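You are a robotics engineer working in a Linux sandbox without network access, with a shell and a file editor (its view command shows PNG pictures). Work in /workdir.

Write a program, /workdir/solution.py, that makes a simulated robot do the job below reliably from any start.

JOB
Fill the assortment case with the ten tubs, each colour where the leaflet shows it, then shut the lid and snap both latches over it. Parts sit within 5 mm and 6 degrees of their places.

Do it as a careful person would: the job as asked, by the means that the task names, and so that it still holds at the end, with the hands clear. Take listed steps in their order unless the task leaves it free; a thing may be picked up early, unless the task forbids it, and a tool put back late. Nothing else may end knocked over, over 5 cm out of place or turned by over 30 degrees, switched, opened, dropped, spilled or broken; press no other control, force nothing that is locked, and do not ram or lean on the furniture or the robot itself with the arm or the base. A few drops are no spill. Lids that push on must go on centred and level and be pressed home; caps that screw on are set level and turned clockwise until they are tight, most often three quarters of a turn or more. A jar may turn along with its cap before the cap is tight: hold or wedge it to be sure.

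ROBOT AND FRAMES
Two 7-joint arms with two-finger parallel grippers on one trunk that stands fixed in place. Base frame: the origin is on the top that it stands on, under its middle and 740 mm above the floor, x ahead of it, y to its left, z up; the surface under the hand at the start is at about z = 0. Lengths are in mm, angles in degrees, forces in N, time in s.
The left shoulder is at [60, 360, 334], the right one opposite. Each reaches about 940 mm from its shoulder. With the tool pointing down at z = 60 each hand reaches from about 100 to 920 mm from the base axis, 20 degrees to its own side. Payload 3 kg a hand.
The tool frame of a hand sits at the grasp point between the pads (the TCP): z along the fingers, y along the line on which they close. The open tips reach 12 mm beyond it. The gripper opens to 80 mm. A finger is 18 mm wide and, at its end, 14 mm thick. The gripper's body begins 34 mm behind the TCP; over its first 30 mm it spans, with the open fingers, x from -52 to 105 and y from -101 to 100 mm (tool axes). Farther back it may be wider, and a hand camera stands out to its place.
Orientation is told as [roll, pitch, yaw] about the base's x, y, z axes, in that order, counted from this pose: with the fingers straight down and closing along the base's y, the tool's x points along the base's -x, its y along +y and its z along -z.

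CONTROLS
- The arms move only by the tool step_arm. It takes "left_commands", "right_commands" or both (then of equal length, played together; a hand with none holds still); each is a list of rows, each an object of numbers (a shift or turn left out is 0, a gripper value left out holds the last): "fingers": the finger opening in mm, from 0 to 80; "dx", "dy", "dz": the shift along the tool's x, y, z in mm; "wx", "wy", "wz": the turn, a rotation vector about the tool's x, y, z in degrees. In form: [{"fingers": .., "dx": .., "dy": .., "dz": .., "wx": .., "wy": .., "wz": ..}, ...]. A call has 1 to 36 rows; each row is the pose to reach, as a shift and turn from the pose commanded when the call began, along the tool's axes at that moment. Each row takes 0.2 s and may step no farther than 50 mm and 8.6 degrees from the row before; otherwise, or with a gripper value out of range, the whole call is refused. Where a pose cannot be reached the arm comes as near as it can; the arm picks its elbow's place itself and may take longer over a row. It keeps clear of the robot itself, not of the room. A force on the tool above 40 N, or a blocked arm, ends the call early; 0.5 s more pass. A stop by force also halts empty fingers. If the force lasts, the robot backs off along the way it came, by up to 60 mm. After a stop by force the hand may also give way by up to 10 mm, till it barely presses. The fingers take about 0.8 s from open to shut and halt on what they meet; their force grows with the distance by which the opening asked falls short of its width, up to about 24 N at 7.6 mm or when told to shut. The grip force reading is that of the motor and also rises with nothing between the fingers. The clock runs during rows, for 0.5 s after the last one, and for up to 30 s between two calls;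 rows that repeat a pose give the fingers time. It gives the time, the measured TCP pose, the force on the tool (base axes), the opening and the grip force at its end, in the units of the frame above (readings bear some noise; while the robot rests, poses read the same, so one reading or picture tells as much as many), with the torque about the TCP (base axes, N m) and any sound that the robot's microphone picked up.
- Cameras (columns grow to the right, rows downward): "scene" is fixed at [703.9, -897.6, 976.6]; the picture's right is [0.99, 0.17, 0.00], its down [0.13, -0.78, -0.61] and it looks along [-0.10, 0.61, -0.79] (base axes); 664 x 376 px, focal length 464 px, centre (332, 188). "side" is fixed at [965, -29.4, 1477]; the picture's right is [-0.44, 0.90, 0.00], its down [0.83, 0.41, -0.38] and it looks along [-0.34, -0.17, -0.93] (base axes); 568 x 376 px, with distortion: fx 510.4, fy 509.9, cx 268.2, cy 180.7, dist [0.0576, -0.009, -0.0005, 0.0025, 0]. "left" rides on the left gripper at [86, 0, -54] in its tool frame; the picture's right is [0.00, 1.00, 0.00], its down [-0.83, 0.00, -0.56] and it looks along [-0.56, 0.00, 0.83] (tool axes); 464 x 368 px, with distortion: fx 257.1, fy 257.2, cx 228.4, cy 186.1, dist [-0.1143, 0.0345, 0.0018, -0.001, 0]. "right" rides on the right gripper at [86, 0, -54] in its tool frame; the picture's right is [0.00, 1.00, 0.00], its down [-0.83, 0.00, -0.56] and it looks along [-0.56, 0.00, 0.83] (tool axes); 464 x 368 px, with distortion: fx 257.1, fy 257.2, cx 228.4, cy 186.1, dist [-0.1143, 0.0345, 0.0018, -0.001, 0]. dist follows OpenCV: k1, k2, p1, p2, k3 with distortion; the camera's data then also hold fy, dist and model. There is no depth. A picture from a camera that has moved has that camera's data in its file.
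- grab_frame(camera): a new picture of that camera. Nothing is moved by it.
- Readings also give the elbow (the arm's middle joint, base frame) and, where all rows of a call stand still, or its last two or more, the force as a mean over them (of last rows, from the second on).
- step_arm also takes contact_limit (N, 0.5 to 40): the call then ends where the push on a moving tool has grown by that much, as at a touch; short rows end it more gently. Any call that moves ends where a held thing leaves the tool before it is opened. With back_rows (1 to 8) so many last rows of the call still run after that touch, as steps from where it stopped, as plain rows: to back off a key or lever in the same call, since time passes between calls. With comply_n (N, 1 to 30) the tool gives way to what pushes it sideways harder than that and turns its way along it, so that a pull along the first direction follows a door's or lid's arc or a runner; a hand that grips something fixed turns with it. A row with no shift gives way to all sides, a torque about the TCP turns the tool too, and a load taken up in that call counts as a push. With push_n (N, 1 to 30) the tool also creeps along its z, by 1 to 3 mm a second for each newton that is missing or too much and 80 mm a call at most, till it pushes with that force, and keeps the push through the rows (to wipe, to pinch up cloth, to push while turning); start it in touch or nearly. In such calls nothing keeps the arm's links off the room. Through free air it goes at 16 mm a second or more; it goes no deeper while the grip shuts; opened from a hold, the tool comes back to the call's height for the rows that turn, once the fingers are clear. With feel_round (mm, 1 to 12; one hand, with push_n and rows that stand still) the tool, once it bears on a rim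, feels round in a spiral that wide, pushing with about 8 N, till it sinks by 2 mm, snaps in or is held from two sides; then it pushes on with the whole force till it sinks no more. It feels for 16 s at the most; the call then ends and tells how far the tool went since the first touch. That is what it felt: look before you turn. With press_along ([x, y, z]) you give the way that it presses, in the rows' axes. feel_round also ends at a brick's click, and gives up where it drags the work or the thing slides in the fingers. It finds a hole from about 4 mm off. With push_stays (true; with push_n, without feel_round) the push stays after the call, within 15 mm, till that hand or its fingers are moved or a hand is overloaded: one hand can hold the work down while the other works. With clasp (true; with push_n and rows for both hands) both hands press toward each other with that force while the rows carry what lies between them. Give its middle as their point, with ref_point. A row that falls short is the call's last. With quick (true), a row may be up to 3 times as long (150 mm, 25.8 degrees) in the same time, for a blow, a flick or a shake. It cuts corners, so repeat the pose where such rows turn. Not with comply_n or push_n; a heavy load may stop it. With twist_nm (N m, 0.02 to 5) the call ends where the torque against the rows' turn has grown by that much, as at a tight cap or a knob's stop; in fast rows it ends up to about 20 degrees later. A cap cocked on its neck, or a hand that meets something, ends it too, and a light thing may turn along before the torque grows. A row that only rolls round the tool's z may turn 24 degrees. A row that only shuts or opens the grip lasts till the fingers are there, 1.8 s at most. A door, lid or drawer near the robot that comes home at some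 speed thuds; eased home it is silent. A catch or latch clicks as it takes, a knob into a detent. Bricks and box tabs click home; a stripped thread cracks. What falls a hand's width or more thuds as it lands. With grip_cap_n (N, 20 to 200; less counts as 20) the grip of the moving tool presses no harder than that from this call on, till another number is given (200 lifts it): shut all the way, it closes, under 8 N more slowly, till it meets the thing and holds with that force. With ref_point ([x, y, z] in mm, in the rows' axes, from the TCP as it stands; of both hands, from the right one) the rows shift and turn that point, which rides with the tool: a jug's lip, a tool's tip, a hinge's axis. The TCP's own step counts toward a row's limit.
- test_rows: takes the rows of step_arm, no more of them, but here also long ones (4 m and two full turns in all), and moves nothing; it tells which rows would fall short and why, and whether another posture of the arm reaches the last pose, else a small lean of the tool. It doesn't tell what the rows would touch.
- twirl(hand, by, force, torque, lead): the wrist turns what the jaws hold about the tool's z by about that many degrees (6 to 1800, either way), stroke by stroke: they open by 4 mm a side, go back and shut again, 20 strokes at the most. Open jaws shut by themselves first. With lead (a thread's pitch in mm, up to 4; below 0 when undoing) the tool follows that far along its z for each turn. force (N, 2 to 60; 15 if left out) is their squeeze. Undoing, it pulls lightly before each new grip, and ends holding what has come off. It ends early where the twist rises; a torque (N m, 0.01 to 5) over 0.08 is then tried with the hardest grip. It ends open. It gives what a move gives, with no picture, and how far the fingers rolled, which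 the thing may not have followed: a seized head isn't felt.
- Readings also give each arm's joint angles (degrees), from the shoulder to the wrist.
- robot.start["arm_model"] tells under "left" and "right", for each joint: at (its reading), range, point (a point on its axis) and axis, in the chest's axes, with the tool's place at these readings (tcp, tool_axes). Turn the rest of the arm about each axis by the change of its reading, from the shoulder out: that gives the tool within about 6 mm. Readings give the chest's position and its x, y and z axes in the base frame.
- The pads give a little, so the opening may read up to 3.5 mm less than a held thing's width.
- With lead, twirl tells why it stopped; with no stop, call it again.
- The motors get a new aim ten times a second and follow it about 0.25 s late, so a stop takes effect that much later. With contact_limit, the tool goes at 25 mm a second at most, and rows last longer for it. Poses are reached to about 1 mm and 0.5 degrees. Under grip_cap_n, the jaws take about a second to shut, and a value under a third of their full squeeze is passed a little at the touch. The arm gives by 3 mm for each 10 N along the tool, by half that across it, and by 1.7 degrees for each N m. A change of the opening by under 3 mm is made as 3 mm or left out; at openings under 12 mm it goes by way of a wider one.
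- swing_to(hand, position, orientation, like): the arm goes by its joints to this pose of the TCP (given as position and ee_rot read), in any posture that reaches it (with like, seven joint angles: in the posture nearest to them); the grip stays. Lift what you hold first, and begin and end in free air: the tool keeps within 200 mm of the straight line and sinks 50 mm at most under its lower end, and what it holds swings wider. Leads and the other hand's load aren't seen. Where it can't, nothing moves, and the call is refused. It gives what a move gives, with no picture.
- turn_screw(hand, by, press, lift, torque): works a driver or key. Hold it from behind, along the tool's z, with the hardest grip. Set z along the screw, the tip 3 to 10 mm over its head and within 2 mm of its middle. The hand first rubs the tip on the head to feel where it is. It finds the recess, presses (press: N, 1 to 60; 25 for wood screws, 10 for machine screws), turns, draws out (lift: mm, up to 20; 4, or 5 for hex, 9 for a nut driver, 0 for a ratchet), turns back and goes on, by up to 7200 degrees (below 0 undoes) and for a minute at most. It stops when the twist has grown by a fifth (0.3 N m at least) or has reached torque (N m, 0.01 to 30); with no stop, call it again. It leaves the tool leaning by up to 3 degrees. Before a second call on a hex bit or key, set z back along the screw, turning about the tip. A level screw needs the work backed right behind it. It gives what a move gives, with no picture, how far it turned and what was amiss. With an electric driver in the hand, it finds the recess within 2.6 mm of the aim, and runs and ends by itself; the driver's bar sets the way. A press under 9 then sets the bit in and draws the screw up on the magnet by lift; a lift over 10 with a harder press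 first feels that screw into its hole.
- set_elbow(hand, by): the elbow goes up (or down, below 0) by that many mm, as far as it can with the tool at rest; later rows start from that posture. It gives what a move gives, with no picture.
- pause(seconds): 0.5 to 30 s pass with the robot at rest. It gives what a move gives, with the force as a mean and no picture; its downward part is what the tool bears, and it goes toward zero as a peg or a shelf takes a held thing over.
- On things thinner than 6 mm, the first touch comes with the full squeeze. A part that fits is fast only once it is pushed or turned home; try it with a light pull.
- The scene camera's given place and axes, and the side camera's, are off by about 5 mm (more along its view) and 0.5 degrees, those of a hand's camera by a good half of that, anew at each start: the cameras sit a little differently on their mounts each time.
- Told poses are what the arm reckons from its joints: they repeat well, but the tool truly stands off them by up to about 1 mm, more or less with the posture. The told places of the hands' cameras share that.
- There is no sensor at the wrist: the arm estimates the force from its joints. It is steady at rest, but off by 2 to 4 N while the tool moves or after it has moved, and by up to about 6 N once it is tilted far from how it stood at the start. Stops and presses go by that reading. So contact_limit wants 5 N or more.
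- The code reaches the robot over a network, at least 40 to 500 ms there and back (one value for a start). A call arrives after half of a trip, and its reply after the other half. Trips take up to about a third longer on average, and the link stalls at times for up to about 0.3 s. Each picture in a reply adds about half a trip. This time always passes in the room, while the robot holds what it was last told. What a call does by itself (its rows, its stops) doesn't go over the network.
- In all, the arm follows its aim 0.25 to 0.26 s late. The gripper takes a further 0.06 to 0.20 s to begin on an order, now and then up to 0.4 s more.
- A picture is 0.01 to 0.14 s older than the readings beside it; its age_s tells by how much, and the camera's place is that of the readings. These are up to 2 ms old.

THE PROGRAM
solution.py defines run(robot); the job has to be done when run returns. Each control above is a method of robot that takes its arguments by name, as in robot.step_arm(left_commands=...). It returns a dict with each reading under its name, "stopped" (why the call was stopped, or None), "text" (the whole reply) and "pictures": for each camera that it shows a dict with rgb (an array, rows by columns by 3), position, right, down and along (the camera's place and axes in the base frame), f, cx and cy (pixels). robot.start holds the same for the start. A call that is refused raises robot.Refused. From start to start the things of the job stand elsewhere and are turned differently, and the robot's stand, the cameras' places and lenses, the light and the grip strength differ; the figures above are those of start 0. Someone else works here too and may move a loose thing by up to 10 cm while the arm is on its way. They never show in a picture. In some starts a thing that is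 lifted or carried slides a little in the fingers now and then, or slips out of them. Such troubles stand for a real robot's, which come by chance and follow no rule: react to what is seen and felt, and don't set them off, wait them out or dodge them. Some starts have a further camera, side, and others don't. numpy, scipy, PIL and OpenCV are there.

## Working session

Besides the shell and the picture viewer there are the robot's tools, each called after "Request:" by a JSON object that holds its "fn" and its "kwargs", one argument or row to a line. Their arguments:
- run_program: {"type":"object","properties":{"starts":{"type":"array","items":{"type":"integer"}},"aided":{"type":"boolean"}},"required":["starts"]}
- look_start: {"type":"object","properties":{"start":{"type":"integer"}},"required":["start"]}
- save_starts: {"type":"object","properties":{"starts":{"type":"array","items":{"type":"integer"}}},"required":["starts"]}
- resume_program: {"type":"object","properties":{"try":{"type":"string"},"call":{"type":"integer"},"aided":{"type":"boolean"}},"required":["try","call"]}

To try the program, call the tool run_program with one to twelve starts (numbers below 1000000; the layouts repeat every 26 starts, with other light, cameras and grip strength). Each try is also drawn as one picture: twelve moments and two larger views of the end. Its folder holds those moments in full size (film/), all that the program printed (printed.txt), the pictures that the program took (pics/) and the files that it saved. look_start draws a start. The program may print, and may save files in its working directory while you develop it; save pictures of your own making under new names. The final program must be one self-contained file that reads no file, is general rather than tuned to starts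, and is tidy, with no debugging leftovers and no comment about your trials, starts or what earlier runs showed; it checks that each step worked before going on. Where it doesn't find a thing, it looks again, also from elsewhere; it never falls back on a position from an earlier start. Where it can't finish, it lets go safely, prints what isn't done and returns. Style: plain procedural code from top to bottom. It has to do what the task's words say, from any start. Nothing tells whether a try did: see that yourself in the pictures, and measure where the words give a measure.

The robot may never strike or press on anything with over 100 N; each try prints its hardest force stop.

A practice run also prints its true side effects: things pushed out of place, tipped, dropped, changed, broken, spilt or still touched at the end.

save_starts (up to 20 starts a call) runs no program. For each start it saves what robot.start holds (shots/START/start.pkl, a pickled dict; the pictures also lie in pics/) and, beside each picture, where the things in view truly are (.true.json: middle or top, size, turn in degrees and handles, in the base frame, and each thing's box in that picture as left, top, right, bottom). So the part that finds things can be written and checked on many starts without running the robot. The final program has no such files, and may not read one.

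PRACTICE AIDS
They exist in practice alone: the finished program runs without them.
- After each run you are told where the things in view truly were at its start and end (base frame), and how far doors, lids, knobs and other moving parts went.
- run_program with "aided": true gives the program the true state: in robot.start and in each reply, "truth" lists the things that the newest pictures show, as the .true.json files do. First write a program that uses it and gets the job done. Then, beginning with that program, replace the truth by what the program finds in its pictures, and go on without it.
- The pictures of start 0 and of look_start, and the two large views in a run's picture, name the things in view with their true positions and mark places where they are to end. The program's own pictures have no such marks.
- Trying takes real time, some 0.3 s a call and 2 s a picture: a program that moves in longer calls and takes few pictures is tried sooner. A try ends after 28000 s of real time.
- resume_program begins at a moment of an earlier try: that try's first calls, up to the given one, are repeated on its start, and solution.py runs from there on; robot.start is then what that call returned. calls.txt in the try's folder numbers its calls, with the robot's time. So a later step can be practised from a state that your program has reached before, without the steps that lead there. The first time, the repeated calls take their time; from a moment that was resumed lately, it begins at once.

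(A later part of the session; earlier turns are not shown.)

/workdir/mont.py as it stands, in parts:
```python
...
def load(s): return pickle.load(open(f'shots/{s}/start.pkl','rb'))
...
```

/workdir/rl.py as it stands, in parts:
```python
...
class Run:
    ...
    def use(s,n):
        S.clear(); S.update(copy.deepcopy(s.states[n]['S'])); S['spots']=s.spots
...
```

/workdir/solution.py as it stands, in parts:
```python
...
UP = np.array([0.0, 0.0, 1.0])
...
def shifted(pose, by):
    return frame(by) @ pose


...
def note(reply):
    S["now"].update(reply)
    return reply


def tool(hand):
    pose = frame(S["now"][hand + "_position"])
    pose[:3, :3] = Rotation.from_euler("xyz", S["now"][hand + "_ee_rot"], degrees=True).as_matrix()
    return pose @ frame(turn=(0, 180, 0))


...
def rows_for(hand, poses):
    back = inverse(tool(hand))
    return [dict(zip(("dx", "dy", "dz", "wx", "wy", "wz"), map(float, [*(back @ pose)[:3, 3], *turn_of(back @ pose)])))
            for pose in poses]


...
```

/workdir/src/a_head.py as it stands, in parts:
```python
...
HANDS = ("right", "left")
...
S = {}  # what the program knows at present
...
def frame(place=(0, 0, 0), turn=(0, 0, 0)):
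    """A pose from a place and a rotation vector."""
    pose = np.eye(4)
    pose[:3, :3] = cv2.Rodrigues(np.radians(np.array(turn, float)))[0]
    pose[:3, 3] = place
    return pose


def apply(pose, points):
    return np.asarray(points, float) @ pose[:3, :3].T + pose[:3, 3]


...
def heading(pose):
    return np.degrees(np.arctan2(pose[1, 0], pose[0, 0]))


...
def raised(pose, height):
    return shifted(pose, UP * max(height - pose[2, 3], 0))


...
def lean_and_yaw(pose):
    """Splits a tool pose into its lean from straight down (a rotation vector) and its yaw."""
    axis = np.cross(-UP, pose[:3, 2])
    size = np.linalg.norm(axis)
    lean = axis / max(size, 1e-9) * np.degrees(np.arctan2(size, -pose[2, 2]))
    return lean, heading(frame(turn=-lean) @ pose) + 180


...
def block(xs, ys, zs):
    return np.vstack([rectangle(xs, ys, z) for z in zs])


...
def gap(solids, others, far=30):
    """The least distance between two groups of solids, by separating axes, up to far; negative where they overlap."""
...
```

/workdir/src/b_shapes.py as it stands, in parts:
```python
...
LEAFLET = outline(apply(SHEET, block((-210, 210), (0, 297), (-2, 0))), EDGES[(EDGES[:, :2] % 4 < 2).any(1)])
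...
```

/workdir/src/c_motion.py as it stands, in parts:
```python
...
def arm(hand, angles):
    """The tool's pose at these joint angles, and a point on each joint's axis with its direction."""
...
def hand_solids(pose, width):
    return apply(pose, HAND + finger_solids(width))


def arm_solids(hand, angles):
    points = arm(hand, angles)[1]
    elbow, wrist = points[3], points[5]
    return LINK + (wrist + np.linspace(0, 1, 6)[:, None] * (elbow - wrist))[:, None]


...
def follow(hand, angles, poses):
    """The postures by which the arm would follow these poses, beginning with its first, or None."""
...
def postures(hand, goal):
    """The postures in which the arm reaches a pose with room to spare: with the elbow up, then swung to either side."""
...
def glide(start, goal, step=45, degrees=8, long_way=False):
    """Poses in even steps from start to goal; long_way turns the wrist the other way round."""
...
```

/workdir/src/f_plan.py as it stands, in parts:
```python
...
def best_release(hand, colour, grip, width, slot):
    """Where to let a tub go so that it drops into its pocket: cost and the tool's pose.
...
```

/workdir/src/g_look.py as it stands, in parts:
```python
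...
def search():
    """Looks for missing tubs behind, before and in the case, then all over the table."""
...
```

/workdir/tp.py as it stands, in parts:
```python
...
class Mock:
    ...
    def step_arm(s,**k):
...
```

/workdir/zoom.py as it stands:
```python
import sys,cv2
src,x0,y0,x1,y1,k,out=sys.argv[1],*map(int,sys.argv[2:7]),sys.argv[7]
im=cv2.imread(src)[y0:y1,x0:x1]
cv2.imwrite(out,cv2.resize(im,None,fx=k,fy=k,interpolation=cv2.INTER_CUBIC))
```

```bash
cd /workdir; cat > lg.py <<'EOF'
import sys,re
def routine(l):
    t=l[12:].strip()
    if t.startswith('refit = '):
        q=float(re.search(r'q(\S+)',t).group(1)); return q>=0.55
    if t.startswith('check_hold = True'): return True
    if t.startswith('feel = left'): return float(t.split()[3])<2
    if t.startswith('locate_case = True'): return True
    return t.startswith(('take = True','put_in = True','check_seat = True','search = missing []'))
a,b=(int(sys.argv[2]),int(sys.argv[3])) if len(sys.argv)>3 else (0,99999)
full=len(sys.argv)>4
for l in open(f'/workdir/runs/{sys.argv[1]}/log.txt'):
    try: n=int(l[:4])
    except ValueError: print(l.rstrip()[:150]); continue
    if a<=n<=b and (full or not routine(l)): print(re.sub(r'\s+',' ',l.rstrip().replace('stopped in ','').replace(': force changed by as much as was','')) [:165])
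EOF
python3 lg.py 014_start26 225 400; python3 lg.py 014_start28 0 330
```

```text
 226 443s all_seated = True
 237 472s STOP row 8 (left hand): force changed by as much as w
 237 475s feel = left 7.1 F[0.5 1.1 0.3]
 238 476s lid_height = 54.6
 239 477s shut_lid = True
 247 499s swing left [ 60.8 15.6 8.2 103.9 -35. 54.2 86.1] -> [ 60.5 15.7 8.6 103.8 -34.9 54.5 86. ]
 254 518s take_places = True right
 262 527s heard click
 262 528s draw_back F[15.9 -3.4 0.3] at[-76.2 -68. 63.2]
 266 535s snap_latch = True
 272 549s swing right [-82.2 59.2 126.5 160.3 -77.5 53.5 64.4] -> [-81.3 60.2 125.9 160.2 -78.3 54.5 64.7]
 280 576s take_places = True left
 289 587s heard click
 289 588s draw_back F[15.5 0.4 -0.9] at[ 78.6 -68. 62.8]
 290 588s SHORT left 7.4 [ 62.4 44.6 -22.2 98.4 24. 41.7 -155.3] clock: 589.8 left_position: [552.0, -88.2, 61.3] left_ee_rot: [0.2, -0.2, 176.8] left_ft_force: [0.6
 293 595s snap_latch = True
 294 595s SHORT right 17.5 [-89.4 51.9 130.9 163.2 -74.3 44.5 64.8] clock: 597.7 left_position: [571.7, -89.1, 141.0] left_ee_rot: [0.3, -0.2, 176.8] left_ft_force: 
 295 598s SHORT right 621.5 [-89.8 52.4 131. 163.3 -74.2 44.8 64.3] clock: 598.7 left_position: [571.7, -88.9, 141.0] left_ee_rot: [0.3, -0.2, 176.9] left_ft_force: 
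 296 599s REFUSED step_arm row 1 steps farther than a row can; nothing moved
Traceback (most recent call last):
  File "solution.py", line 1614, in run
    try: _run(Proxy(robot))
         ~~~~^^^^^^^^^^^^^^
  File "solution.py", line 1523, in run
    clear_away()
    ~~~~~~~~~~^^
  File "solution.py", line 1506, in clear_away
    park(hand)
    ~~~~^^^^^^
  File "solution.py", line 407, in park
    return apart(tool(hand), goal)[0] < 10 or travel(hand, goal)
                                              ~~~~~~^^^^^^^^^^^^
  File "solution.py", line 1571, in g
    try: r = f(*a, **k)
             ~^^^^^^^^^
  File "solution.py", line 402, in travel
    return legs is not None and go_along(hand, legs, width) and apart(tool(hand), goal)[0] < 10
                                ~~~~~~~~^^^^^^^^^^^^^^^^^^^
  File "solution.py", line 375, in go_along
    return all(apart(tool(hand), leg[-1])[0] < 1.5 and len(leg) == 1 or play(hand, leg, width) for leg in legs)
  File "solution.py", line 375, in <genexpr>
    return all(apart(tool(hand), leg[-1])[0] < 1.5 and len(leg) == 1 or play(hand, leg, width) for leg in legs)
                                                                        ~~~~^^^^^^^^^^^^^^^^^^
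  File "solution.py", line 327, in play
    reply = note(S["robot"].step_arm(**{hand + "_commands": rows}, **options))
                 ~~~~~~~~~~~~~~~~~~~^^^^^^^^^^^^^^^^^^^^^^^^^^^^^^^^^^^^^^^^^
  File "solution.py", line 1538, in call
    try: r = getattr(s.r, name)(**k)
             ~~~~~~~~~~~~~~~~~~^^^^^
Refused: row 1 steps farther than a row can; nothing moved
 2 3s sweep (530, 0)
 40 75s survey = True case [ 468.4 -218.8] -175.1 err[0.9 1. ] -0.1 eye [array([ 3. , 1.7, -3.2, 0.3, -0.3, -0.5]), array([-0.3, -0.4, 1. , -0.3, -0.2, 0.1])] missin
 40 75s move_tub orange [ 451.1 -635.8 26.2] tilt16 err[-1.9 -0.8 -1.8] tilt17 right cost27 w55 at[ 0. 0. 23.] -> [-82. 28.]
 59 116s move_tub white [479.9 115.8 32.5] tilt1 err[-1.1 -0.2 -1.5] tilt0 right cost12 w55 at[ 0. 0. 17.] -> [ 82. -28.]
 76 150s move_tub red [567.5 49.2 31.7] tilt2 err[-0.5 -0.8 -2.3] tilt0 right cost6 w40 at[ 0. 0. 17.] -> [-102.5 -28. ]
 89 171s STOP row 12 (right hand): force changed by as much as
 89 174s feel = left 16.3 F[-0.2 -1.8 0.6] low24
 92 178s move_tub red [ 461.9 -439.4 32.6] tilt0 err[-1.1 -0.4 -1.4] tilt0 right cost10 w40 at[ 0. 0. 17.] -> [102.5 28. ]
 111 223s STOP row 11 (right hand): force changed by as much as
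 111 226s feel = left 4.6 F[ 0.1 -1.8 1.4] low26
 114 229s move_tub yellow [567. 121.3 32.1] tilt2 err[-1. -0.7 -1.9] tilt0 right cost6 w40 at[ 0. 0. 17.] -> [-61.5 -28. ]
 116 234s swing right [ 44.4 22.6 2.5 90.8 -10.2 61.6 -128.5] -> [ 47.7 22.7 -1.5 90.7 -8.3 61.4 -129.7]
 133 261s move_tub yellow [ 582. -488.6 32.3] tilt1 err[-1. -0.6 -1.7] tilt0 right cost6 w55 at[ 0. 0. 17.] -> [-20.5 -28. ]
 150 288s STOP row 12 (right hand): force changed by as much as
 150 292s feel = left 8.3 F[ 0.8 -0.8 0.9] low24
 153 295s move_tub blue [477.6 15.4 32.3] tilt2 err[-0.4 0.4 -1.7] tilt0 right cost12 w40 at[ 0. 0. 17.] -> [-20.5 28. ]
 163 319s REFUSED swing_to it found no way there; nothing moved
 164 319s REFUSED swing_to it found no way there; nothing moved
 164 319s travel = FAILED right [ 491.5 -244.9 100.5] at [ 491.2 -244.7 320. ] [ 30. -17.4 -14.2 138.9 -5.3 57.6 104.3]
 164 319s put_in = False
 164 319s set_down
 167 324s swing right [ 52.4 53.5 -111.2 137.3 48.3 64.3 10.7] -> [ 52.8 53. -111.2 137.5 47.8 63.6 11. ]
 171 330s STOP row 19 (right hand): force changed by as much as
 171 335s feel = left 6.8 F[-0.3 0. 0.6] low-1
 173 338s search_near [ 350. -729.8 117.5]
 179 348s search_near = missing [] blue [ 350.3 -728.8 21.3] tilt1 err[-0.7 0.2 -0.7] tilt0
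 179 348s move_tub blue [ 469.3 -538.4 31.8] tilt1 err[-0.7 -0.4 -2.2] tilt0 right cost12 w40 at[ 0. 0. 17.] -> [-20.5 28. ]
 197 382s move_tub blue [ 350.3 -728.8 21.3] tilt1 err[-0.7 0.2 -0.7] tilt0 right cost12 w40 at[ 0. 0. 17.] -> [61.5 28. ]
 199 386s swing right [ -51.3 -6.6 -4.6 126.8 7.5 67.1 -142.4] -> [ -44.8 -6.7 -11. 126.9 6.8 67.1 -142. ]
 217 420s move_tub green [567.3 -22.6 32.6] tilt2 err[-0.7 -0.6 -1.4] tilt0 right cost6 w40 at[ 0. 0. 17.] -> [ 20.5 -28. ]
 233 448s move_tub green [ 574. -405.6 32.6] tilt1 err[-1. -0.6 -1.4] tilt0 right cost12 w40 at[ 0. 0. 17.] -> [20.5 28. ]
 247 474s REFUSED swing_to it found no way there; nothing moved
 248 474s REFUSED swing_to it found no way there; nothing moved
 248 474s travel = FAILED right [ 450.7 -247.9 100.2] at [ 450.3 -248.6 319.7] [-134.1 27.2 151.7 145. -14.4 60.1 113.1]
 248 474s put_in = False
 248 474s set_down
 252 481s STOP row 19 (right hand): force changed by as much as
 252 486s feel = left 6.5 F[ 0.7 -1.4 1.5] low-2
 254 489s search_near [ 349. -729.7 117.4]
 260 500s search_near = missing [] green [ 350. -728.7 21.6] tilt1 err[-1. 0.3 -0.4] tilt0
 260 500s move_tub green [ 350. -728.7 21.6] tilt1 err[-1. 0.3 -0.4] tilt0 right cost12 w40 at[ 0. 0. 17.] -> [20.5 28. ]
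 271 524s REFUSED swing_to it found no way there; nothing moved
 272 524s REFUSED swing_to it found no way there; nothing moved
 272 524s travel = FAILED right [ 450.8 -248.1 101.6] at [ 450.9 -248.7 319.8] [-133.3 27.5 150.9 145. -14.8 60.1 113.1]
 272 524s put_in = False
 272 524s set_down
 275 528s STOP row 19 (right hand): force changed by as much as
 275 533s feel = left 6.7 F[ 1.3 -2.2 1.1] low-2
 277 536s search_near [ 351.2 -729.3 118.3]
 279 539s swing right [-57.6 -18. 0. 139.3 -4.8 61.4 -55.2] -> [-57.3 -18. -0.3 139.4 -4.9 61.2 -55.2]
 285 548s swing right [ 46.7 38. -103.6 125.4 44.7 69.1 102.3] -> [ 46.5 38.4 -103.6 125.4 45.1 69.4 102. ]
 287 556s search_near = missing [] green [ 350.6 -729. 21. ] tilt1 err[-0.4 -0. -1. ] tilt0
 287 556s move_tub green [ 350.6 -729. 21. ] tilt1 err[-0.4 -0. -1. ] tilt0 right cost12 w40 at[ 0. 0. 17.] -> [20.5 28. ]
 299 585s REFUSED swing_to it found no way there; nothing moved
 300 585s REFUSED swing_to it found no way there; nothing moved
 300 585s travel = FAILED right [ 450.8 -248. 101.7] at [ 450. -247.3 320.3] [ -5.1 -25.4 20.1 145. 9.6 59.6 93.6]
 300 585s put_in = False
 300 585s set_down
 304 590s STOP row 19 (right hand): force changed by as much as
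 304 596s feel = left 6.6 F[ 0.5 -0.7 2.1] low-2
 306 599s search_near [ 349.7 -729.9 118.3]
 312 609s swing right [ 46.7 38. -103.7 125.5 44.7 69.1 102.1] -> [ 46.5 38.3 -103.7 125.5 45.1 69.4 101.6]
 314 617s search_near = missing [] green [ 350.5 -729.4 21.3] tilt1 err[-0.5 -0.4 -0.7] tilt0
 314 617s move_tub green [ 350.5 -729.4 21.3] tilt1 err[-0.5 -0.4 -0.7] tilt0 right cost12 w40 at[ 0. 0. 17.] -> [20.5 28. ]
 326 645s REFUSED swing_to it found no way there; nothing moved
 327 645s REFUSED swing_to it found no way there; nothing moved
 327 645s travel = FAILED right [ 450.6 -248. 100.7] at [ 450.4 -247. 319.9] [ -4.9 -25.5 19.8 145.2 10.2 59.2 92.7]
 327 645s put_in = False
 327 645s set_down
```

```bash
cd /workdir; python3 lg.py 014_start34 0 400 | grep -v "move_tub.*\-> \[" | head -60; echo; python3 lg.py 014_start32 0 500 | cut -c1-150
```

```text
 2 2s sweep (530, 0)
 38 87s survey = True case [ 519.2 -204.1] 157.5 err[-1. -0.9] 0.5 eye [array([-2.1, 2.2, -0.3, 0.1, 0. , -0.2]), array([ 2.2, -1.7, -0.1, -0.2, 0.1, 0.2])] missing 
 78 186s press_home
 80 192s STOP row 8 (right hand): force changed by as much as
 80 195s feel = left 7.2 F[-0.8 1.3 1.8]
 85 203s swing right [ 27.5 -12.5 -0.2 132.3 7.1 73.6 24.6] -> [ 26. -12.5 1.3 132.3 7.2 73.6 24.4]
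 102 241s STOP row 12 (right hand): force changed by as much as
 102 245s feel = left 17.9 F[0.9 2.2 0.9] low26
 122 287s STOP row 11 (right hand): force changed by as much as
 122 290s feel = left 11.1 F[-3.2 -0.1 3.3] low27
 212 488s STOP row 11 (right hand): force changed by as much as
 212 492s feel = left 10.9 F[-2.2 1.6 1.9] low27
 215 496s move_tub green [ 597. -340.3 18.2] tilt91 err[ 1. -0.3 -0.8] tilt87 study
 215 496s search_near [ 597. -340.3 18.2]
 223 511s search_near = missing [] green [ 596.3 -339.5 19.2] tilt87 err[0.3 0.5 0.2] tilt87

 2 2s sweep (530, 0)
 38 70s survey = True case [ 486. -175.] 90.0 err[0. 1.3] -0.0 eye [array([-1. , 0.4, -6.5, -0.1, 0.1, 0.2]), array([ 1.2, 0.6, -1.4, 0.2, -0. , 0.1])
 38 70s move_tub orange [ 451.1 -465.1 33.8] tilt2 err[-0.9 -0.1 -0.2] tilt0 right cost29 w55 at[ 0. 0. 23.] -> [-82. 28.]
 48 94s STOP row 4 (right hand): the held thing left the tool; the commanded
 48 95s travel = FAILED right [ 480.3 -256.4 113.1] at [ 544.5 -195.4 223. ] [ 16.3 12.8 -0.5 116.2 8.9 71.7 -11.4]
 48 95s put_in = False
 48 95s search_near [ 544.5 -195.4 223. ]
 54 103s search_near = missing [] orange [ 631.2 -210.8 38.5] tilt87 err[-0.8 0.2 -0.5] tilt87
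 54 103s move_tub orange [ 631.2 -210.8 38.5] tilt87 err[-0.8 0.2 -0.5] tilt87 right cost15 w55 at[-35.5 0. 0. ] -> spot
 60 117s set_down
 62 118s STOP row 9 (right hand): the held thing left the tool; the commanded
 62 118s heard thud
 62 121s travel = FAILED right [ 650. -640. 97.] at [ 652.2 -545.8 230.2] [ 15.3 16.5 -29.7 120.6 -40. 34.8 -95.4]
 62 121s search_near [ 652.2 -545.8 230.2]
 69 132s search_near = missing [] orange [ 625. -518.3 30.6] tilt12 err[ 0. 0.7 -0.4] tilt13
 69 132s move_tub orange [ 625. -518.3 30.6] tilt12 err[ 0. 0.7 -0.4] tilt13 right cost26 w55 at[ 0. 0. 23.] -> [-82. 28.]
 85 169s refit = q0.54 moved[ 0.7 0.3 -0.4][-0.6 0.4 0.1] orange [ 457.6 -257.2 27.6] tilt1 err[-0.4 0.8 -0.4] tilt0
 85 169s move_tub white [481.2 104.8 33.2] tilt0 err[-0.8 0.8 -0.8] tilt0 right cost13 w55 at[ 0. 0. 23.] -> [ 82. -28.]
 93 184s refit = q0.37 moved[ 0.6 0.3 -0.1][-0.2 0.1 -0.1] white [ 561.1 -177. 226.4] tilt20 err[ 0.1 0. -0.6] tilt21
 101 196s move_tub red [ 482.7 -351.2 33. ] tilt1 err[-0.3 0.8 -1. ] tilt0 right cost4 w40 at[ 0. 0. 17.] -> [-102.5 -28. ]
 114 215s STOP row 12 (right hand): force changed by as much as
 114 218s feel = left 17.9 F[-1.2 -0.4 0. ] low26
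 117 221s move_tub red [567.1 101. 33.1] tilt1 err[-0.9 1. -0.9] tilt0 right cost5 w40 at[ 0. 0. 17.] -> [102.5 28. ]
 131 241s STOP row 11 (right hand): force changed by as much as
 131 244s feel = left 17.7 F[-0.5 -1.5 3.1] low26
 134 247s move_tub yellow [ 455. -585.9 21.8] tilt1 err[-1. 0.1 -0.2] tilt0 right cost6 w40 at[ 0. 0. 17.] -> [-61.5 -28. ]
 150 275s move_tub yellow [562.8 221.3 29.7] tilt24 err[-1.2 0.3 -0.3] tilt23 study
 150 275s search_near [562.8 221.3 29.7]
 157 289s search_near = missing [] yellow [563.1 221.1 29.2] tilt24 err[-0.9 0.1 -0.8] tilt23
 157 289s move_tub yellow [563.1 221.1 29.2] tilt24 err[-0.9 0.1 -0.8] tilt23 left cost9 w40 at[ 0. 0. 17.] -> [-20.5 -28. ]
 175 318s move_tub blue [ 567. -483.1 32.8] tilt2 err[ 4. -4.1 -1.2] tilt0 right cost12 w40 at[ 0. 0. 17.] -> [-20.5 28. ]
 194 353s move_tub blue [471.6 29.3 32.8] tilt1 err[-0.4 1.3 -1.2] tilt0 right cost7 w40 at[ 0. 0. 17.] -> [61.5 28. ]
 196 356s swing right [ 42.3 9.1 -2.2 107.6 7.2 69.8 -142.3] -> [ 42.1 9. -1.9 107.8 7. 69.5 -142.3]
 212 382s move_tub green [559.4 5. 32.8] tilt3 err[ 0.4 1. -1.2] tilt0 right cost7 w40 at[ 0. 0. 17.] -> [20.5 28. ]
 228 407s move_tub green [ 611.1 -327.3 28.3] tilt17 err[ 0.1 -0.3 -1.7] tilt17 right cost6 w40 at[ 0. 0. 17.] -> [ 20.5 -28. ]
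 232 412s STOP row 8 (right hand): force changed by as much as
 232 414s feel = left 19.3 F[-2. -0.2 -0.4]
 234 418s take = False w55.5
 234 418s search_near [ 611.1 -327.3 28.3]
 240 428s search_near = missing [] green [ 664.8 -294.3 21.5] tilt1 err[-1.2 -0.3 -0.5] tilt0
 240 428s move_tub green [ 664.8 -294.3 21.5] tilt1 err[-1.2 -0.3 -0.5] tilt0 right cost5 w40 at[ 0. 0. 17.] -> [ 20.5 -28. ]
 246 438s STOP row 5 (right hand): the held thing left the tool; the commanded
 246 440s take = False w0.0
 246 440s search_near [ 664.8 -294.3 21.5]
 252 450s search_near = missing [] green [ 663.7 -295.8 22. ] tilt1 err[-0.3 0.2 0. ] tilt0
 252 450s move_tub green [ 663.7 -295.8 22. ] tilt1 err[-0.3 0.2 0. ] tilt0 right cost4 w40 at[ 0. 0. 17.] -> [ 20.5 -28. ]
 274 486s all_seated = True
 283 509s STOP row 8 (right hand): force changed by as much as
 283 511s feel = left 7.5 F[-1.1 1. 0.8]
 284 512s lid_height = 55.0
 285 514s shut_lid = True
 291 529s swing left [ 62.1 21.8 4. 92.7 -17.4 60.4 43.3] -> [ 60.9 21.8 5.5 92.7 -18.2 60.5 43.8]
 294 538s STOP row 3 (left hand): the arm was blocked (forearm on something out
 294 540s draw_back F[-0.2 -0.5 -0.9] at[-526.4 53.6 350.3]
 305 566s STOP row 3 (left hand): the arm was blocked; the commanded pose is no
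 305 567s draw_back F[ 0.1 -0.7 -0.1] at[ -79. -109.1 47.8]
 309 574s take_places = False right
 316 589s travel = FAILED right [ 381.5 -249.7 122.8] at [ 569.2 -176.1 250. ] [ 146.3 -25.2 -122.5 108.8 -13.2 76.4 30.2]
 316 589s draw_back F[-0.7 0.1 0.4] at[805.3 62.4 351.2]
 322 604s travel = FAILED right [ 381.5 -249.7 122.8] at [ 430.1 -699.2 350.3] [ 97.6 10.9 -142. 125.5 7.4 63.3 -48.1]
 322 604s draw_back F[ 0.5 0.7 -0.9] at[ -71.1 -109.5 47.1]
 324 608s take_places = False left
 334 632s STOP row 8 (left hand): the arm was blocked (forearm on something out
 334 634s travel = FAILED left [ 375.6 -245.9 123. ] at [ 375.4 -248.4 197.8] [ 62.4 24.8 -1.3 113.3 -50. 17.4 71.6]
 334 634s draw_back F[-1.2 -0.4 -0.5] at[-525.5 52.8 349.4]
 342 653s STOP row 4 (left hand): force passed its limit at 40
 342 655s travel = FAILED left [ 375.6 -245.9 123. ] at [ 375.3 -246.3 193.5] [ 60.1 25.1 1.2 113.2 -51.3 18.4 71.9]
 342 655s draw_back F[ 0.8 -0.6 1.2] at[ -75.1 -117.4 44.2]
 344 658s take_places = False right
 354 681s swing left [ 2.5 33.7 71.5 108.2 -70.4 48.8 -77.7] -> [ 3.6 31.8 69.4 108.4 -68.9 47.1 -78. ]
 357 688s STOP row 3 (left hand): the arm was blocked; the commanded pose is no
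 357 690s draw_back F[-0.8 -0.3 -1.5] at[-526. 52.9 349.8]
 358 690s STOP row 3 (left hand): the arm was blocked (forearm on something out
 367 718s take_places = True right
 375 725s heard click
 375 726s draw_back F[13.5 -4.6 0. ] at[-77.4 -68.2 62.9]
 379 732s snap_latch = True
 386 748s swing right [-84.4 59.2 123.1 156.1 -60.7 53.2 50. ] -> [-84.3 59.3 122.8 156.1 -60.9 53.1 50.2]
 394 771s take_places = True left
 401 778s heard click
 401 779s draw_back F[ 9.5 -0.9 0.1] at[ 77.3 -69.4 62.9]
 405 785s snap_latch = True
 407 787s swing right [-42.6 -8.5 0. 125.6 -0. 62.8 -42.6] -> [-44. -8.6 1.3 125.7 0.1 62.7 -42.6]grep: warning: stray \ before -
```

View /workdir/runs/014_start32/film.png

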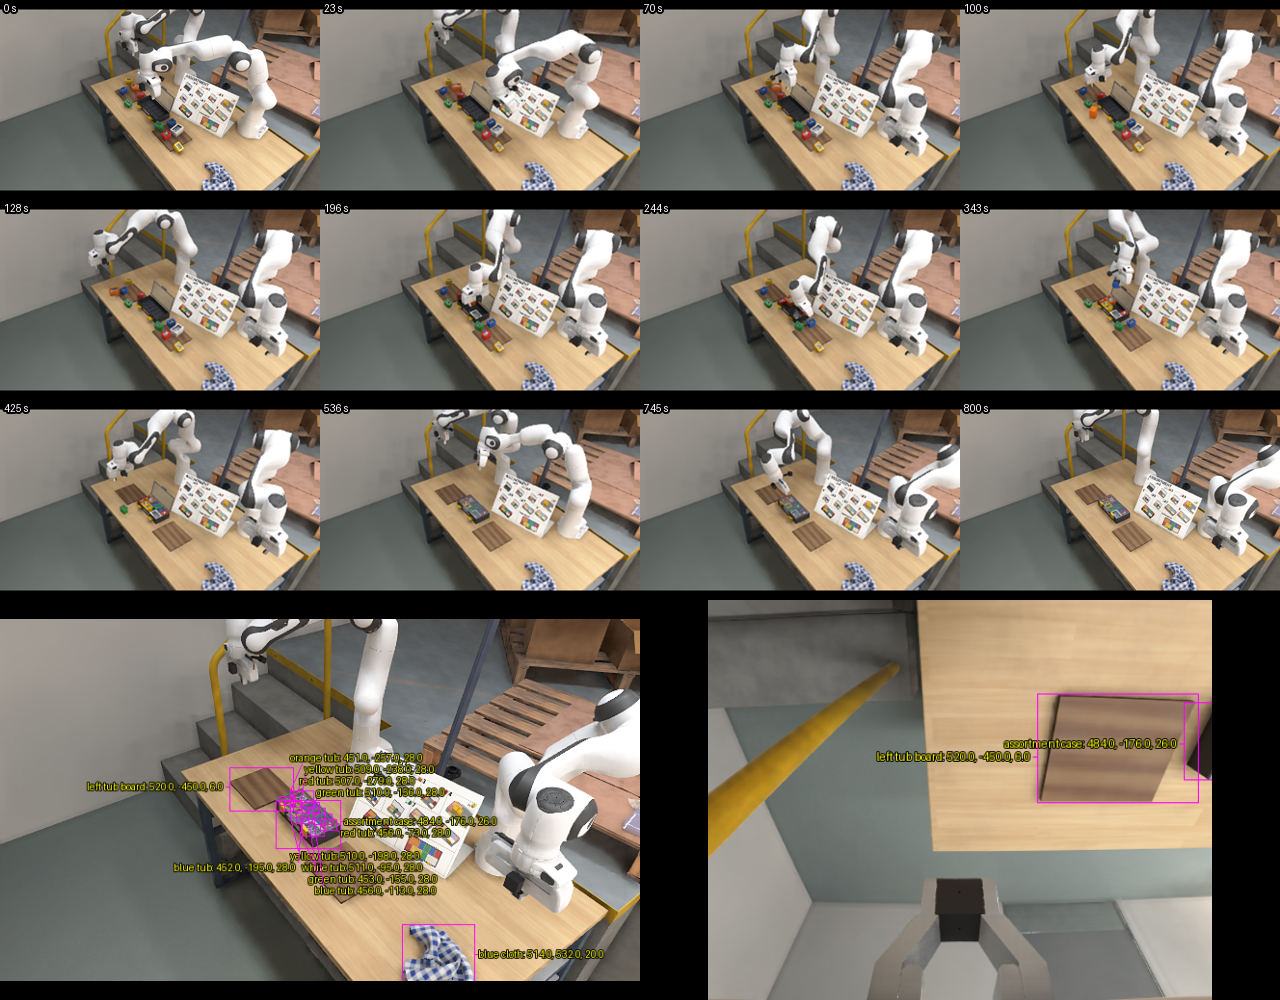

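```bash
cd /workdir; python3 - <<'EOF'
import pickle
from rl import *
st=pickle.load(open('shots/0/start.pkl','rb')) if os.path.exists('shots/0/start.pkl') else None
print(os.listdir('shots')[:5])
m=st['arm_model']
for h in m:
    print(h)
    for k,v in m[h].items(): print(k,v)
R=Run('014_start32'); print(R.end['leaflet'], heading(R.end['leaflet']))
EOF
ls runs/014_start32/film; sed -n 290,296p runs/014_start32/calls.txt
```

```text
['3', '23', '8', '5', '17']
left
at [33.95, 14.73, 3.91, 102.84, -1.09, 62.42, 38.21]
range [[-164.0, 164.0], [-99.0, 99.0], [-164.0, 164.0], [6.0, 174.0], [-164.0, 164.0], [-33.0, 179.0], [-209.0, 119.0]]
point [[60.0, 360.0, 0.0], [60.0, 360.0, 0.0], [126.7, 315.1, 305.6], [189.6, 266.0, 284.7], [487.9, 32.8, 180.3], [487.9, 32.8, 180.3], [557.0, -21.7, 73.4]]
axis [[0.0, 0.0, -1.0], [0.5585, 0.8295, 0.0], [-0.211, 0.142, -0.9671], [0.6119, 0.7907, -0.0174], [-0.6963, 0.549, 0.4624], [0.6189, 0.7855, -0.0005], [-0.0002, 0.0009, 1.0]]
slides [False, False, False, False, False, False, False]
tcp [557.1, -21.8, -26.6]
tool_axes [[-1.0, 0.0004, -0.0002], [0.0004, 1.0, -0.0009], [0.0002, -0.0009, -1.0]]
right
at [-60.2, -17.05, -5.86, 147.55, -2.25, 49.41, -64.34]
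range [[-164.0, 164.0], [-99.0, 99.0], [-164.0, 164.0], [6.0, 174.0], [-164.0, 164.0], [-33.0, 179.0], [-209.0, 119.0]]
point [[60.0, -360.0, 0.0], [60.0, -360.0, 0.0], [14.0, -279.6, 302.1], [45.6, -351.9, 326.2], [192.2, -664.6, 139.1], [192.2, -664.6, 139.1], [230.4, -743.9, 32.1]]
axis [[0.0, 0.0, 1.0], [0.8678, 0.4969, 0.0], [-0.1457, 0.2544, 0.9561], [0.9118, 0.4096, 0.03], [0.329, -0.6847, -0.6503], [0.9014, 0.4329, 0.0002], [0.0003, -0.0003, -1.0]]
slides [False, False, False, False, False, False, False]
tcp [230.4, -743.9, -67.9]
tool_axes [[-1.0, 0.0002, -0.0003], [0.0002, 1.0, -0.0003], [0.0003, -0.0003, -1.0]]
[[ -0.3  -1.   -0.  316.6]
 [  1.   -0.3   0.  103. ]
 [ -0.   -0.    1.   -0. ]
 [  0.    0.    0.    1. ]] 105.02350622944361
00_0s.png
01_23s.png
02_70s.png
03_100s.png
04_128s.png
05_196s.png
06_244s.png
07_343s.png
08_425s.png
09_536s.png
10_745s.png
11_800s.png
290 529.2 s step_arm
291 535.8 s swing_to
292 537.5 s step_arm
293 538.3 s step_arm
294 539.6 s step_arm
295 541.3 s step_arm
296 542.7 s step_arm
```

```bash
cd /workdir; grep -n "STOP\|FAILED" runs/014_start32/log.txt | sed -n '9,30p' | cut -c1-220; cat > x1.py <<'EOF'
from rl import *
R=Run('014_start32'); n=max(R.states); R.use(n)
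st=pickle.load(open('shots/6/start.pkl','rb')); S['robot']=types.SimpleNamespace(start=st)
for j in ([62.4,24.8,-1.3,113.3,-50,17.4,71.6],[60.1,25.1,1.2,113.2,-51.3,18.4,71.9]):
    pose,P,A=arm('left',np.array(j)); print(pose[:3,3],lean_and_yaw(pose)); print(P[3],P[5],A[4],A[5])
    L=apply(S['leaflet'],LEAFLET['corners']); print('old gap',gap(arm_solids('left',np.array(j)),L,200), 'hand',gap(hand_solids(pose,0),L,200))
    for sg in (1,-1):
        F=frame(P[5]); z=-A[4]*np.sign(A[4]@(P[3]-P[5])); y=sg*A[5]; F[:3,:3]=np.transpose([np.cross(y,z),y,z])
        print(sg,gap(apply(F,block((-55,55),(-55,130),(-265,52))),L,200))
print(L)
EOF
python3 x1.py; python3 zoom.py runs/014_start32/film/09_536s.png 0 0 640 360 2 v/a.png
```

```text
190: 283   509s    STOP stopped in row 8 (right hand): force changed by as much as 
196: 294   538s   STOP stopped in row 3 (left hand): the arm was blocked (forearm on something out
198: 305   566s   STOP stopped in row 3 (left hand): the arm was blocked; the commanded pose is no
202: 316   589s   travel = FAILED right [ 381.5 -249.7  122.8] at [ 569.2 -176.1  250. ] [ 146.3  -25.2 -122.5  108.8  -13.2   76.4   30.2]
204: 322   604s   travel = FAILED right [ 381.5 -249.7  122.8] at [ 430.1 -699.2  350.3] [  97.6   10.9 -142.   125.5    7.4   63.3  -48.1]
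208: 334   632s    STOP stopped in row 8 (left hand): the arm was blocked (forearm on something out
209: 334   634s   travel = FAILED left [ 375.6 -245.9  123. ] at [ 375.4 -248.4  197.8] [ 62.4  24.8  -1.3 113.3 -50.   17.4  71.6]
211: 342   653s    STOP stopped in row 4 (left hand): force passed its limit at 40 
212: 342   655s   travel = FAILED left [ 375.6 -245.9  123. ] at [ 375.3 -246.3  193.5] [ 60.1  25.1   1.2 113.2 -51.3  18.4  71.9]
217: 357   688s   STOP stopped in row 3 (left hand): the arm was blocked; the commanded pose is no
219: 358   690s    STOP stopped in row 3 (left hand): the arm was blocked (forearm on something out
[ 376.4 -247.9  198.5] (array([-19.3, -27. ,   0. ]), np.float64(325.2160636469395))
[157.7 177.2 586.4] [ 312.8 -100.3  355.7] [-0.3  0.6  0.7] [ 0.8 -0.2  0.5]
old gap 35.6885187370529 hand 29.189616778199678
1 47.64071545195338
-1 -18.19804828324385
[ 376.  -245.9  193.9] (array([-18.7, -26.8,   0. ]), np.float64(324.8845314138048))
[162.5 178.3 585.3] [ 313.7 -100.4  353.5] [-0.3  0.6  0.7] [ 0.8 -0.2  0.5]
old gap 35.4313631404446 hand 27.15019405914046
1 46.28907623431917
-1 -19.348113501889884
[[ 369.4 -100.3    4.1]
 [ 260.5  305.3    4.1]
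 [ 125.8  269.2  266.3]
 [ 234.7 -136.5  266.3]
 [ 371.1  -99.9    5. ]
 [ 262.2  305.8    5. ]
 [ 127.5  269.6  267.2]
 [ 236.4 -136.   267.2]]
```

View /workdir/v/a.png

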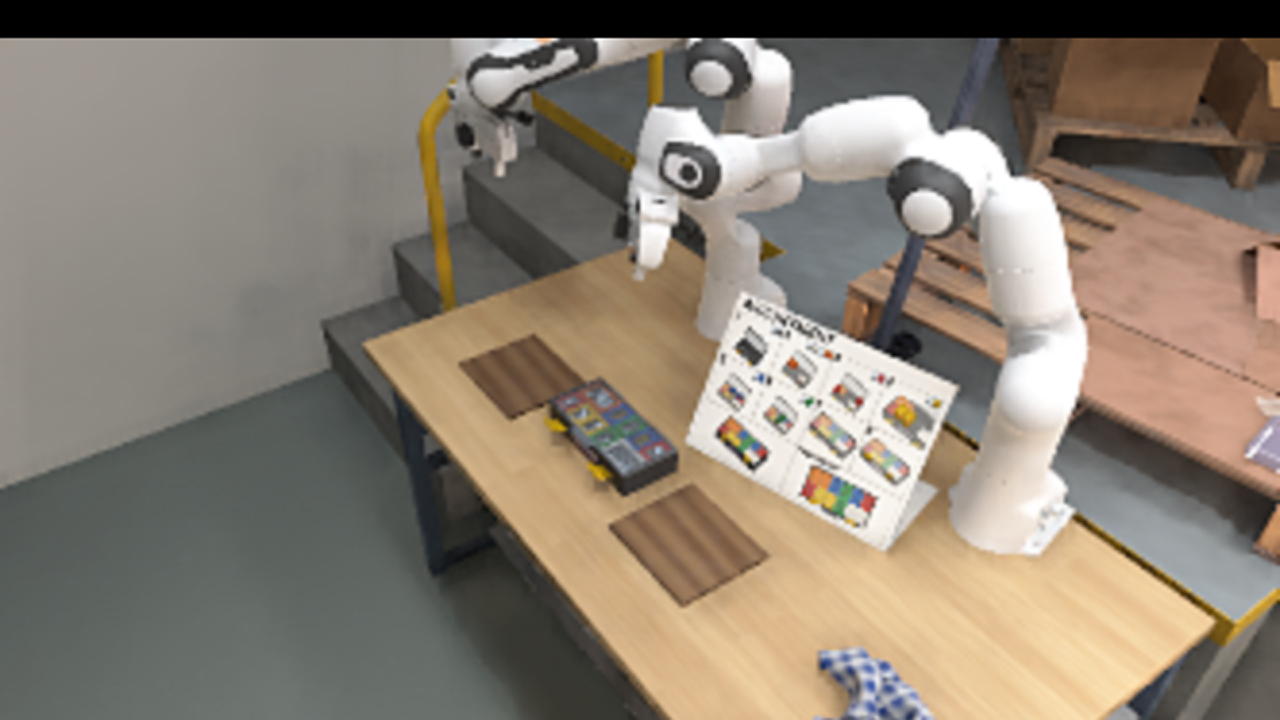

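```bash
cd /workdir
cat src/[a-c]_*.py > solution.py; cat >> solution.py <<'EOF'

def run(robot):
    start = robot.start
    S.update(robot=robot, now=dict(start), heard="")
    np.set_printoptions(suppress=True, precision=1)
    print(start["text"][:900])
    here = tool("right")
    r = robot.test_rows(right_commands=rows_for("right", [shifted(here, UP*30), shifted(here, UP*100), shifted(here,(0,-100,100))]))
    print({k:v for k,v in r.items() if k not in ("pictures",)})
    r = robot.step_arm(right_commands=rows_for("right", [shifted(here, UP*30), shifted(here, UP*60)]))
    print(r["text"][:1200]); print(r.keys())
    note(r); here = tool("right")
    r = robot.test_rows(right_commands=rows_for("right", [shifted(here, (50,0,0)), shifted(here, (100,0,0))]))
    print(r["text"])
EOF
```

```text
(no output)
```

Request:
{"fn": "resume_program", "kwargs": {
  "try": "runs/014_start26",
  "call": 293
}}

```text
start 26: the program ran to its end; ended at 597 s after 3 calls; force stops 0; side effects: none; picture: runs/015_start26/film.png
truly, at the start (base frame, mm): assortment case middle [470.0, -158.0, 26.0], turned 88.0 degrees; red tub middle [606.0, -300.0, 22.0], turned 103.0 degrees; yellow tub middle [551.0, -456.0, 34.0], turned 92.0 degrees; yellow tub middle [566.0, 190.0, 34.0], turned -10.0 degrees; green tub middle [503.0, -336.0, 30.0], turned -6.0 degrees; white tub middle [472.0, 145.0, 34.0], turned 90.0 degrees; orange tub middle [481.0, -551.0, 34.0], turned 87.0 degrees; blue tub middle [569.0, -546.0, 34.0], turned -89.0 degrees; green tub middle [607.0, 19.0, 34.0], turned -27.0 degrees; blue tub middle [488.0, 56.0, 34.0], turned 26.0 degrees; red tub middle [568.0, 100.0, 34.0], turned 90.0 degrees; left tub board middle [503.0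, -458.0, 6.0], turned 92.0 degrees; left case latch middle [543.0, -235.0, 35.0], turned to 65.0 degrees (shut 0.0, open 65.0); case lid middle [386.0, -156.0, 113.0], turned to 108.0 degrees (shut 0.0, open 108.0); right case latch middle [548.0, -85.0, 35.0], turned to 65.0 degrees (shut 0.0, open 65.0); right tub board middle [520.0, 100.0, 6.0], turned 90.0 degrees
truly, at the end (base frame, mm): assortment case middle [464.0, -158.0, 26.0], turned 89.0 degrees; red tub middle [487.0, -259.0, 28.0], turned 89.0 degrees; yellow tub middle [487.0, -219.0, 28.0], turned 89.0 degrees; yellow tub middle [488.0, -179.0, 28.0], turned -91.0 degrees; green tub middle [434.0, -136.0, 28.0], turned 89.0 degrees; white tub middle [492.0, -76.0, 28.0], turned 89.0 degrees; orange tub middle [432.0, -239.0, 28.0], turned 89.0 degrees; blue tub middle [433.0, -178.0, 28.0], turned -92.0 degrees; green tub middle [490.0, -139.0, 28.0], turned 88.0 degrees; blue tub middle [436.0, -96.0, 28.0], turned 89.0 degrees; red tub middle [436.0, -55.0, 28.0], turned 90.0 degrees; right case latch middle [525.0, -84.0, 45.0], turned to -0.0 degrees (shut 0.0, open 65.0); case lid middle [463.0, -158.0, 53.0], turned to -0.0 degrees (shut 0.0, open 108.0); left case latch middle [521.0, -234.0, 45.0], turned to -0.0 degrees (shut 0.0, open 65.0); assortment leaflet middle [219.0, 55.0, 133.0], turned 71.0 degrees; right tub board middle [520.0, 100.0, 6.0], turned 90.0 degrees
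truly, parts that move: left case latch turns from 0 (shut) to 65 (open) degrees: 65 at the start, 0 to 65 on the way, -0 at the end; case lid turns from 0 (shut) to 108 (open) degrees: 108 at the start, -0 to 108 on the way, -0 at the end; right case latch turns from 0 (shut) to 65 (open) degrees: 65 at the start, -0 to 65 on the way, -0 at the end
clock: 594.8
left_position: [571.8, -88.8, 140.7]
left_ee_rot: [0.2, -0.2, 176.9]
left_ft_force: [0.5, 0.6, 0.2]
left_torque: [-0.03, 0.1, 0.04]
left_width: 0.0
left_finger_force: 18.3
left_joint angles: [62.7, 38.8, -25.1, 95.4, 20.6, 50.4, -154.1]
left_elbow: [209.0, 149.0, 534.1]
right_position: [345.6, -83.2, 133.1]
right_ee_rot: [-0.2, -32.4, 31.5]
right_ft_force: [1.5, -0.7, -1.9]
right_torque: [0.07, -0.08, 0.06]
right_width: 0.0
right_finger_force: 20.2
right_joint angles: [-60.5, 48.2, 87.9, 161.4, -120.1, 43.7, 94.5]
right_elbow: [249.0, -526.1, 541.9]
right joints allow a turn about the tool's z of: [50.0, -350.0]
chest position: [-0.1, 0.1, 333.9]
chest axes: [[1.0, 0.0, 0.0], [0.0, 1.0, 0.0], [0.0, 0.0, 1.0]]
{'stopped': None, 'text': "right hand would fall short: row 3 (row 3: the arm would meet the robot's body; short by 89.0 mm and 0.0 degrees; another posture of the arm reaches the last pose)", 'right hand would fall short': "row 3 (row 3: the arm would meet the robot's body; short by 89.0 mm and 0.0 degrees; another posture of the arm reaches the last pose)"}
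clock: 596.8
left_position: [571.7, -89.0, 140.7]
left_ee_rot: [0.2, -0.2, 176.8]
left_ft_force: [-0.1, 1.1, 1.6]
left_torque: [-0.1, 0.05, 0.06]
left_width: 0.0
left_finger_force: 18.1
left_joint angles: [62.7, 38.8, -25.1, 95.4, 20.6, 50.4, -154.0]
left_elbow: [209.0, 148.3, 533.0]
right_position: [345.2, -82.8, 193.0]
right_ee_rot: [-0.1, -32.4, 31.5]
right_ft_force: [1.0, -1.5, -0.6]
right_torque: [0.22, -0.1, 0.11]
right_width: 0.0
right_finger_force: 19.9
right_joint angles: [-78.8, 33.8, 110.7, 162.6, -102.1, 28.9, 88.8]
right_elbow: [165.0, -494.1, 613.0]
right joints allow a turn about the tool's z of: [0.0, -310.0]
chest position: [-0.1, 0.1, 333.9]
chest axes: [[1.0, 0.0, 0.0], [0.0, 1.0, 0.0], [0.0, 0.0, 1.0]]
dict_keys(['stopped', 'text', 'clock', 'left_position', 'left_ee_rot', 'left_ft_force', 'left_torque', 'left_width', 'left_finger_force', 'left_joint angles', 'left_elbow', 'right_position', 'right_ee_rot', 'right_ft_force', 'right_torque', 'right_width', 'right_finger_force', 'right_joint angles', 'right_elbow', "right joints allow a turn about the tool's z of", 'chest position', 'chest axes', 'pictures'])
right hand would fall short: row 2 (row 2: the arm would meet the other arm; short by 25.0 mm and 0.0 degrees; no clear posture reaches the last pose from here; it does with the tool turned by [8.0, -13.0, 0.0] degrees about the base axes)
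```

```bash
cd /workdir; python3 - <<'EOF'
from rl import *
R=Run('014_start28'); n=max(k for k in R.states if k<246); R.use(n); print(n)
st=pickle.load(open('shots/2/start.pkl','rb')); S['robot']=types.SimpleNamespace(start=st); S['now']=dict(st)
slot=[s for s in S['slots'] if not s['filled']][0]
h=S['held']; 
for hand in HANDS:
    c,rel=best_release(hand,h['colour'],h['grip'],h['width'],slot); print(hand,c,rel[:3,3],lean_and_yaw(rel))
    if hand=='right':
        high=raised(rel,320)
        for a in postures(hand,rel):
            ch=follow(hand,a,glide(rel,high,30)); print(a,ch and ch[-1])
        print(high[:3,3].tolist(),Rotation.from_matrix((high @ frame(turn=(0, 180, 0)))[:3, :3]).as_euler("xyz", degrees=True))
EOF
sed -n 240,249p runs/014_start28/calls.txt
```

```text
245
right 14.007911110714176 [ 450.9 -247.9   67. ] (array([-10. ,  -0.9,   0. ]), np.float64(274.9195357179474))
[ 95.8  38.  -64.3 148.3  55.3  31.1  68.3] [ 133.    46.7 -120.5  142.    31.1   69.    75.5]
[105.7  58.  -72.3 146.   73.7  48.5  58.3] [ 124.1   59.3 -116.   140.5   42.2   76.9   66.3]
[450.8744699243566, -247.879196214811, 320.0] [ -0.  -10.  -85.1]
left 10.9554212660204 [ 450.9 -247.9   67. ] (array([-10. ,  -0.9,   0. ]), np.float64(274.9195357179474))
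240 465.8 s step_arm
241 471.7 s step_arm
242 472.6 s step_arm
243 472.8 s grab_frame
244 474.5 s step_arm
245 479.2 s step_arm
246 481.1 s step_arm
247 481.2 s grab_frame
248 485.8 s step_arm
249 487.1 s step_arm
```

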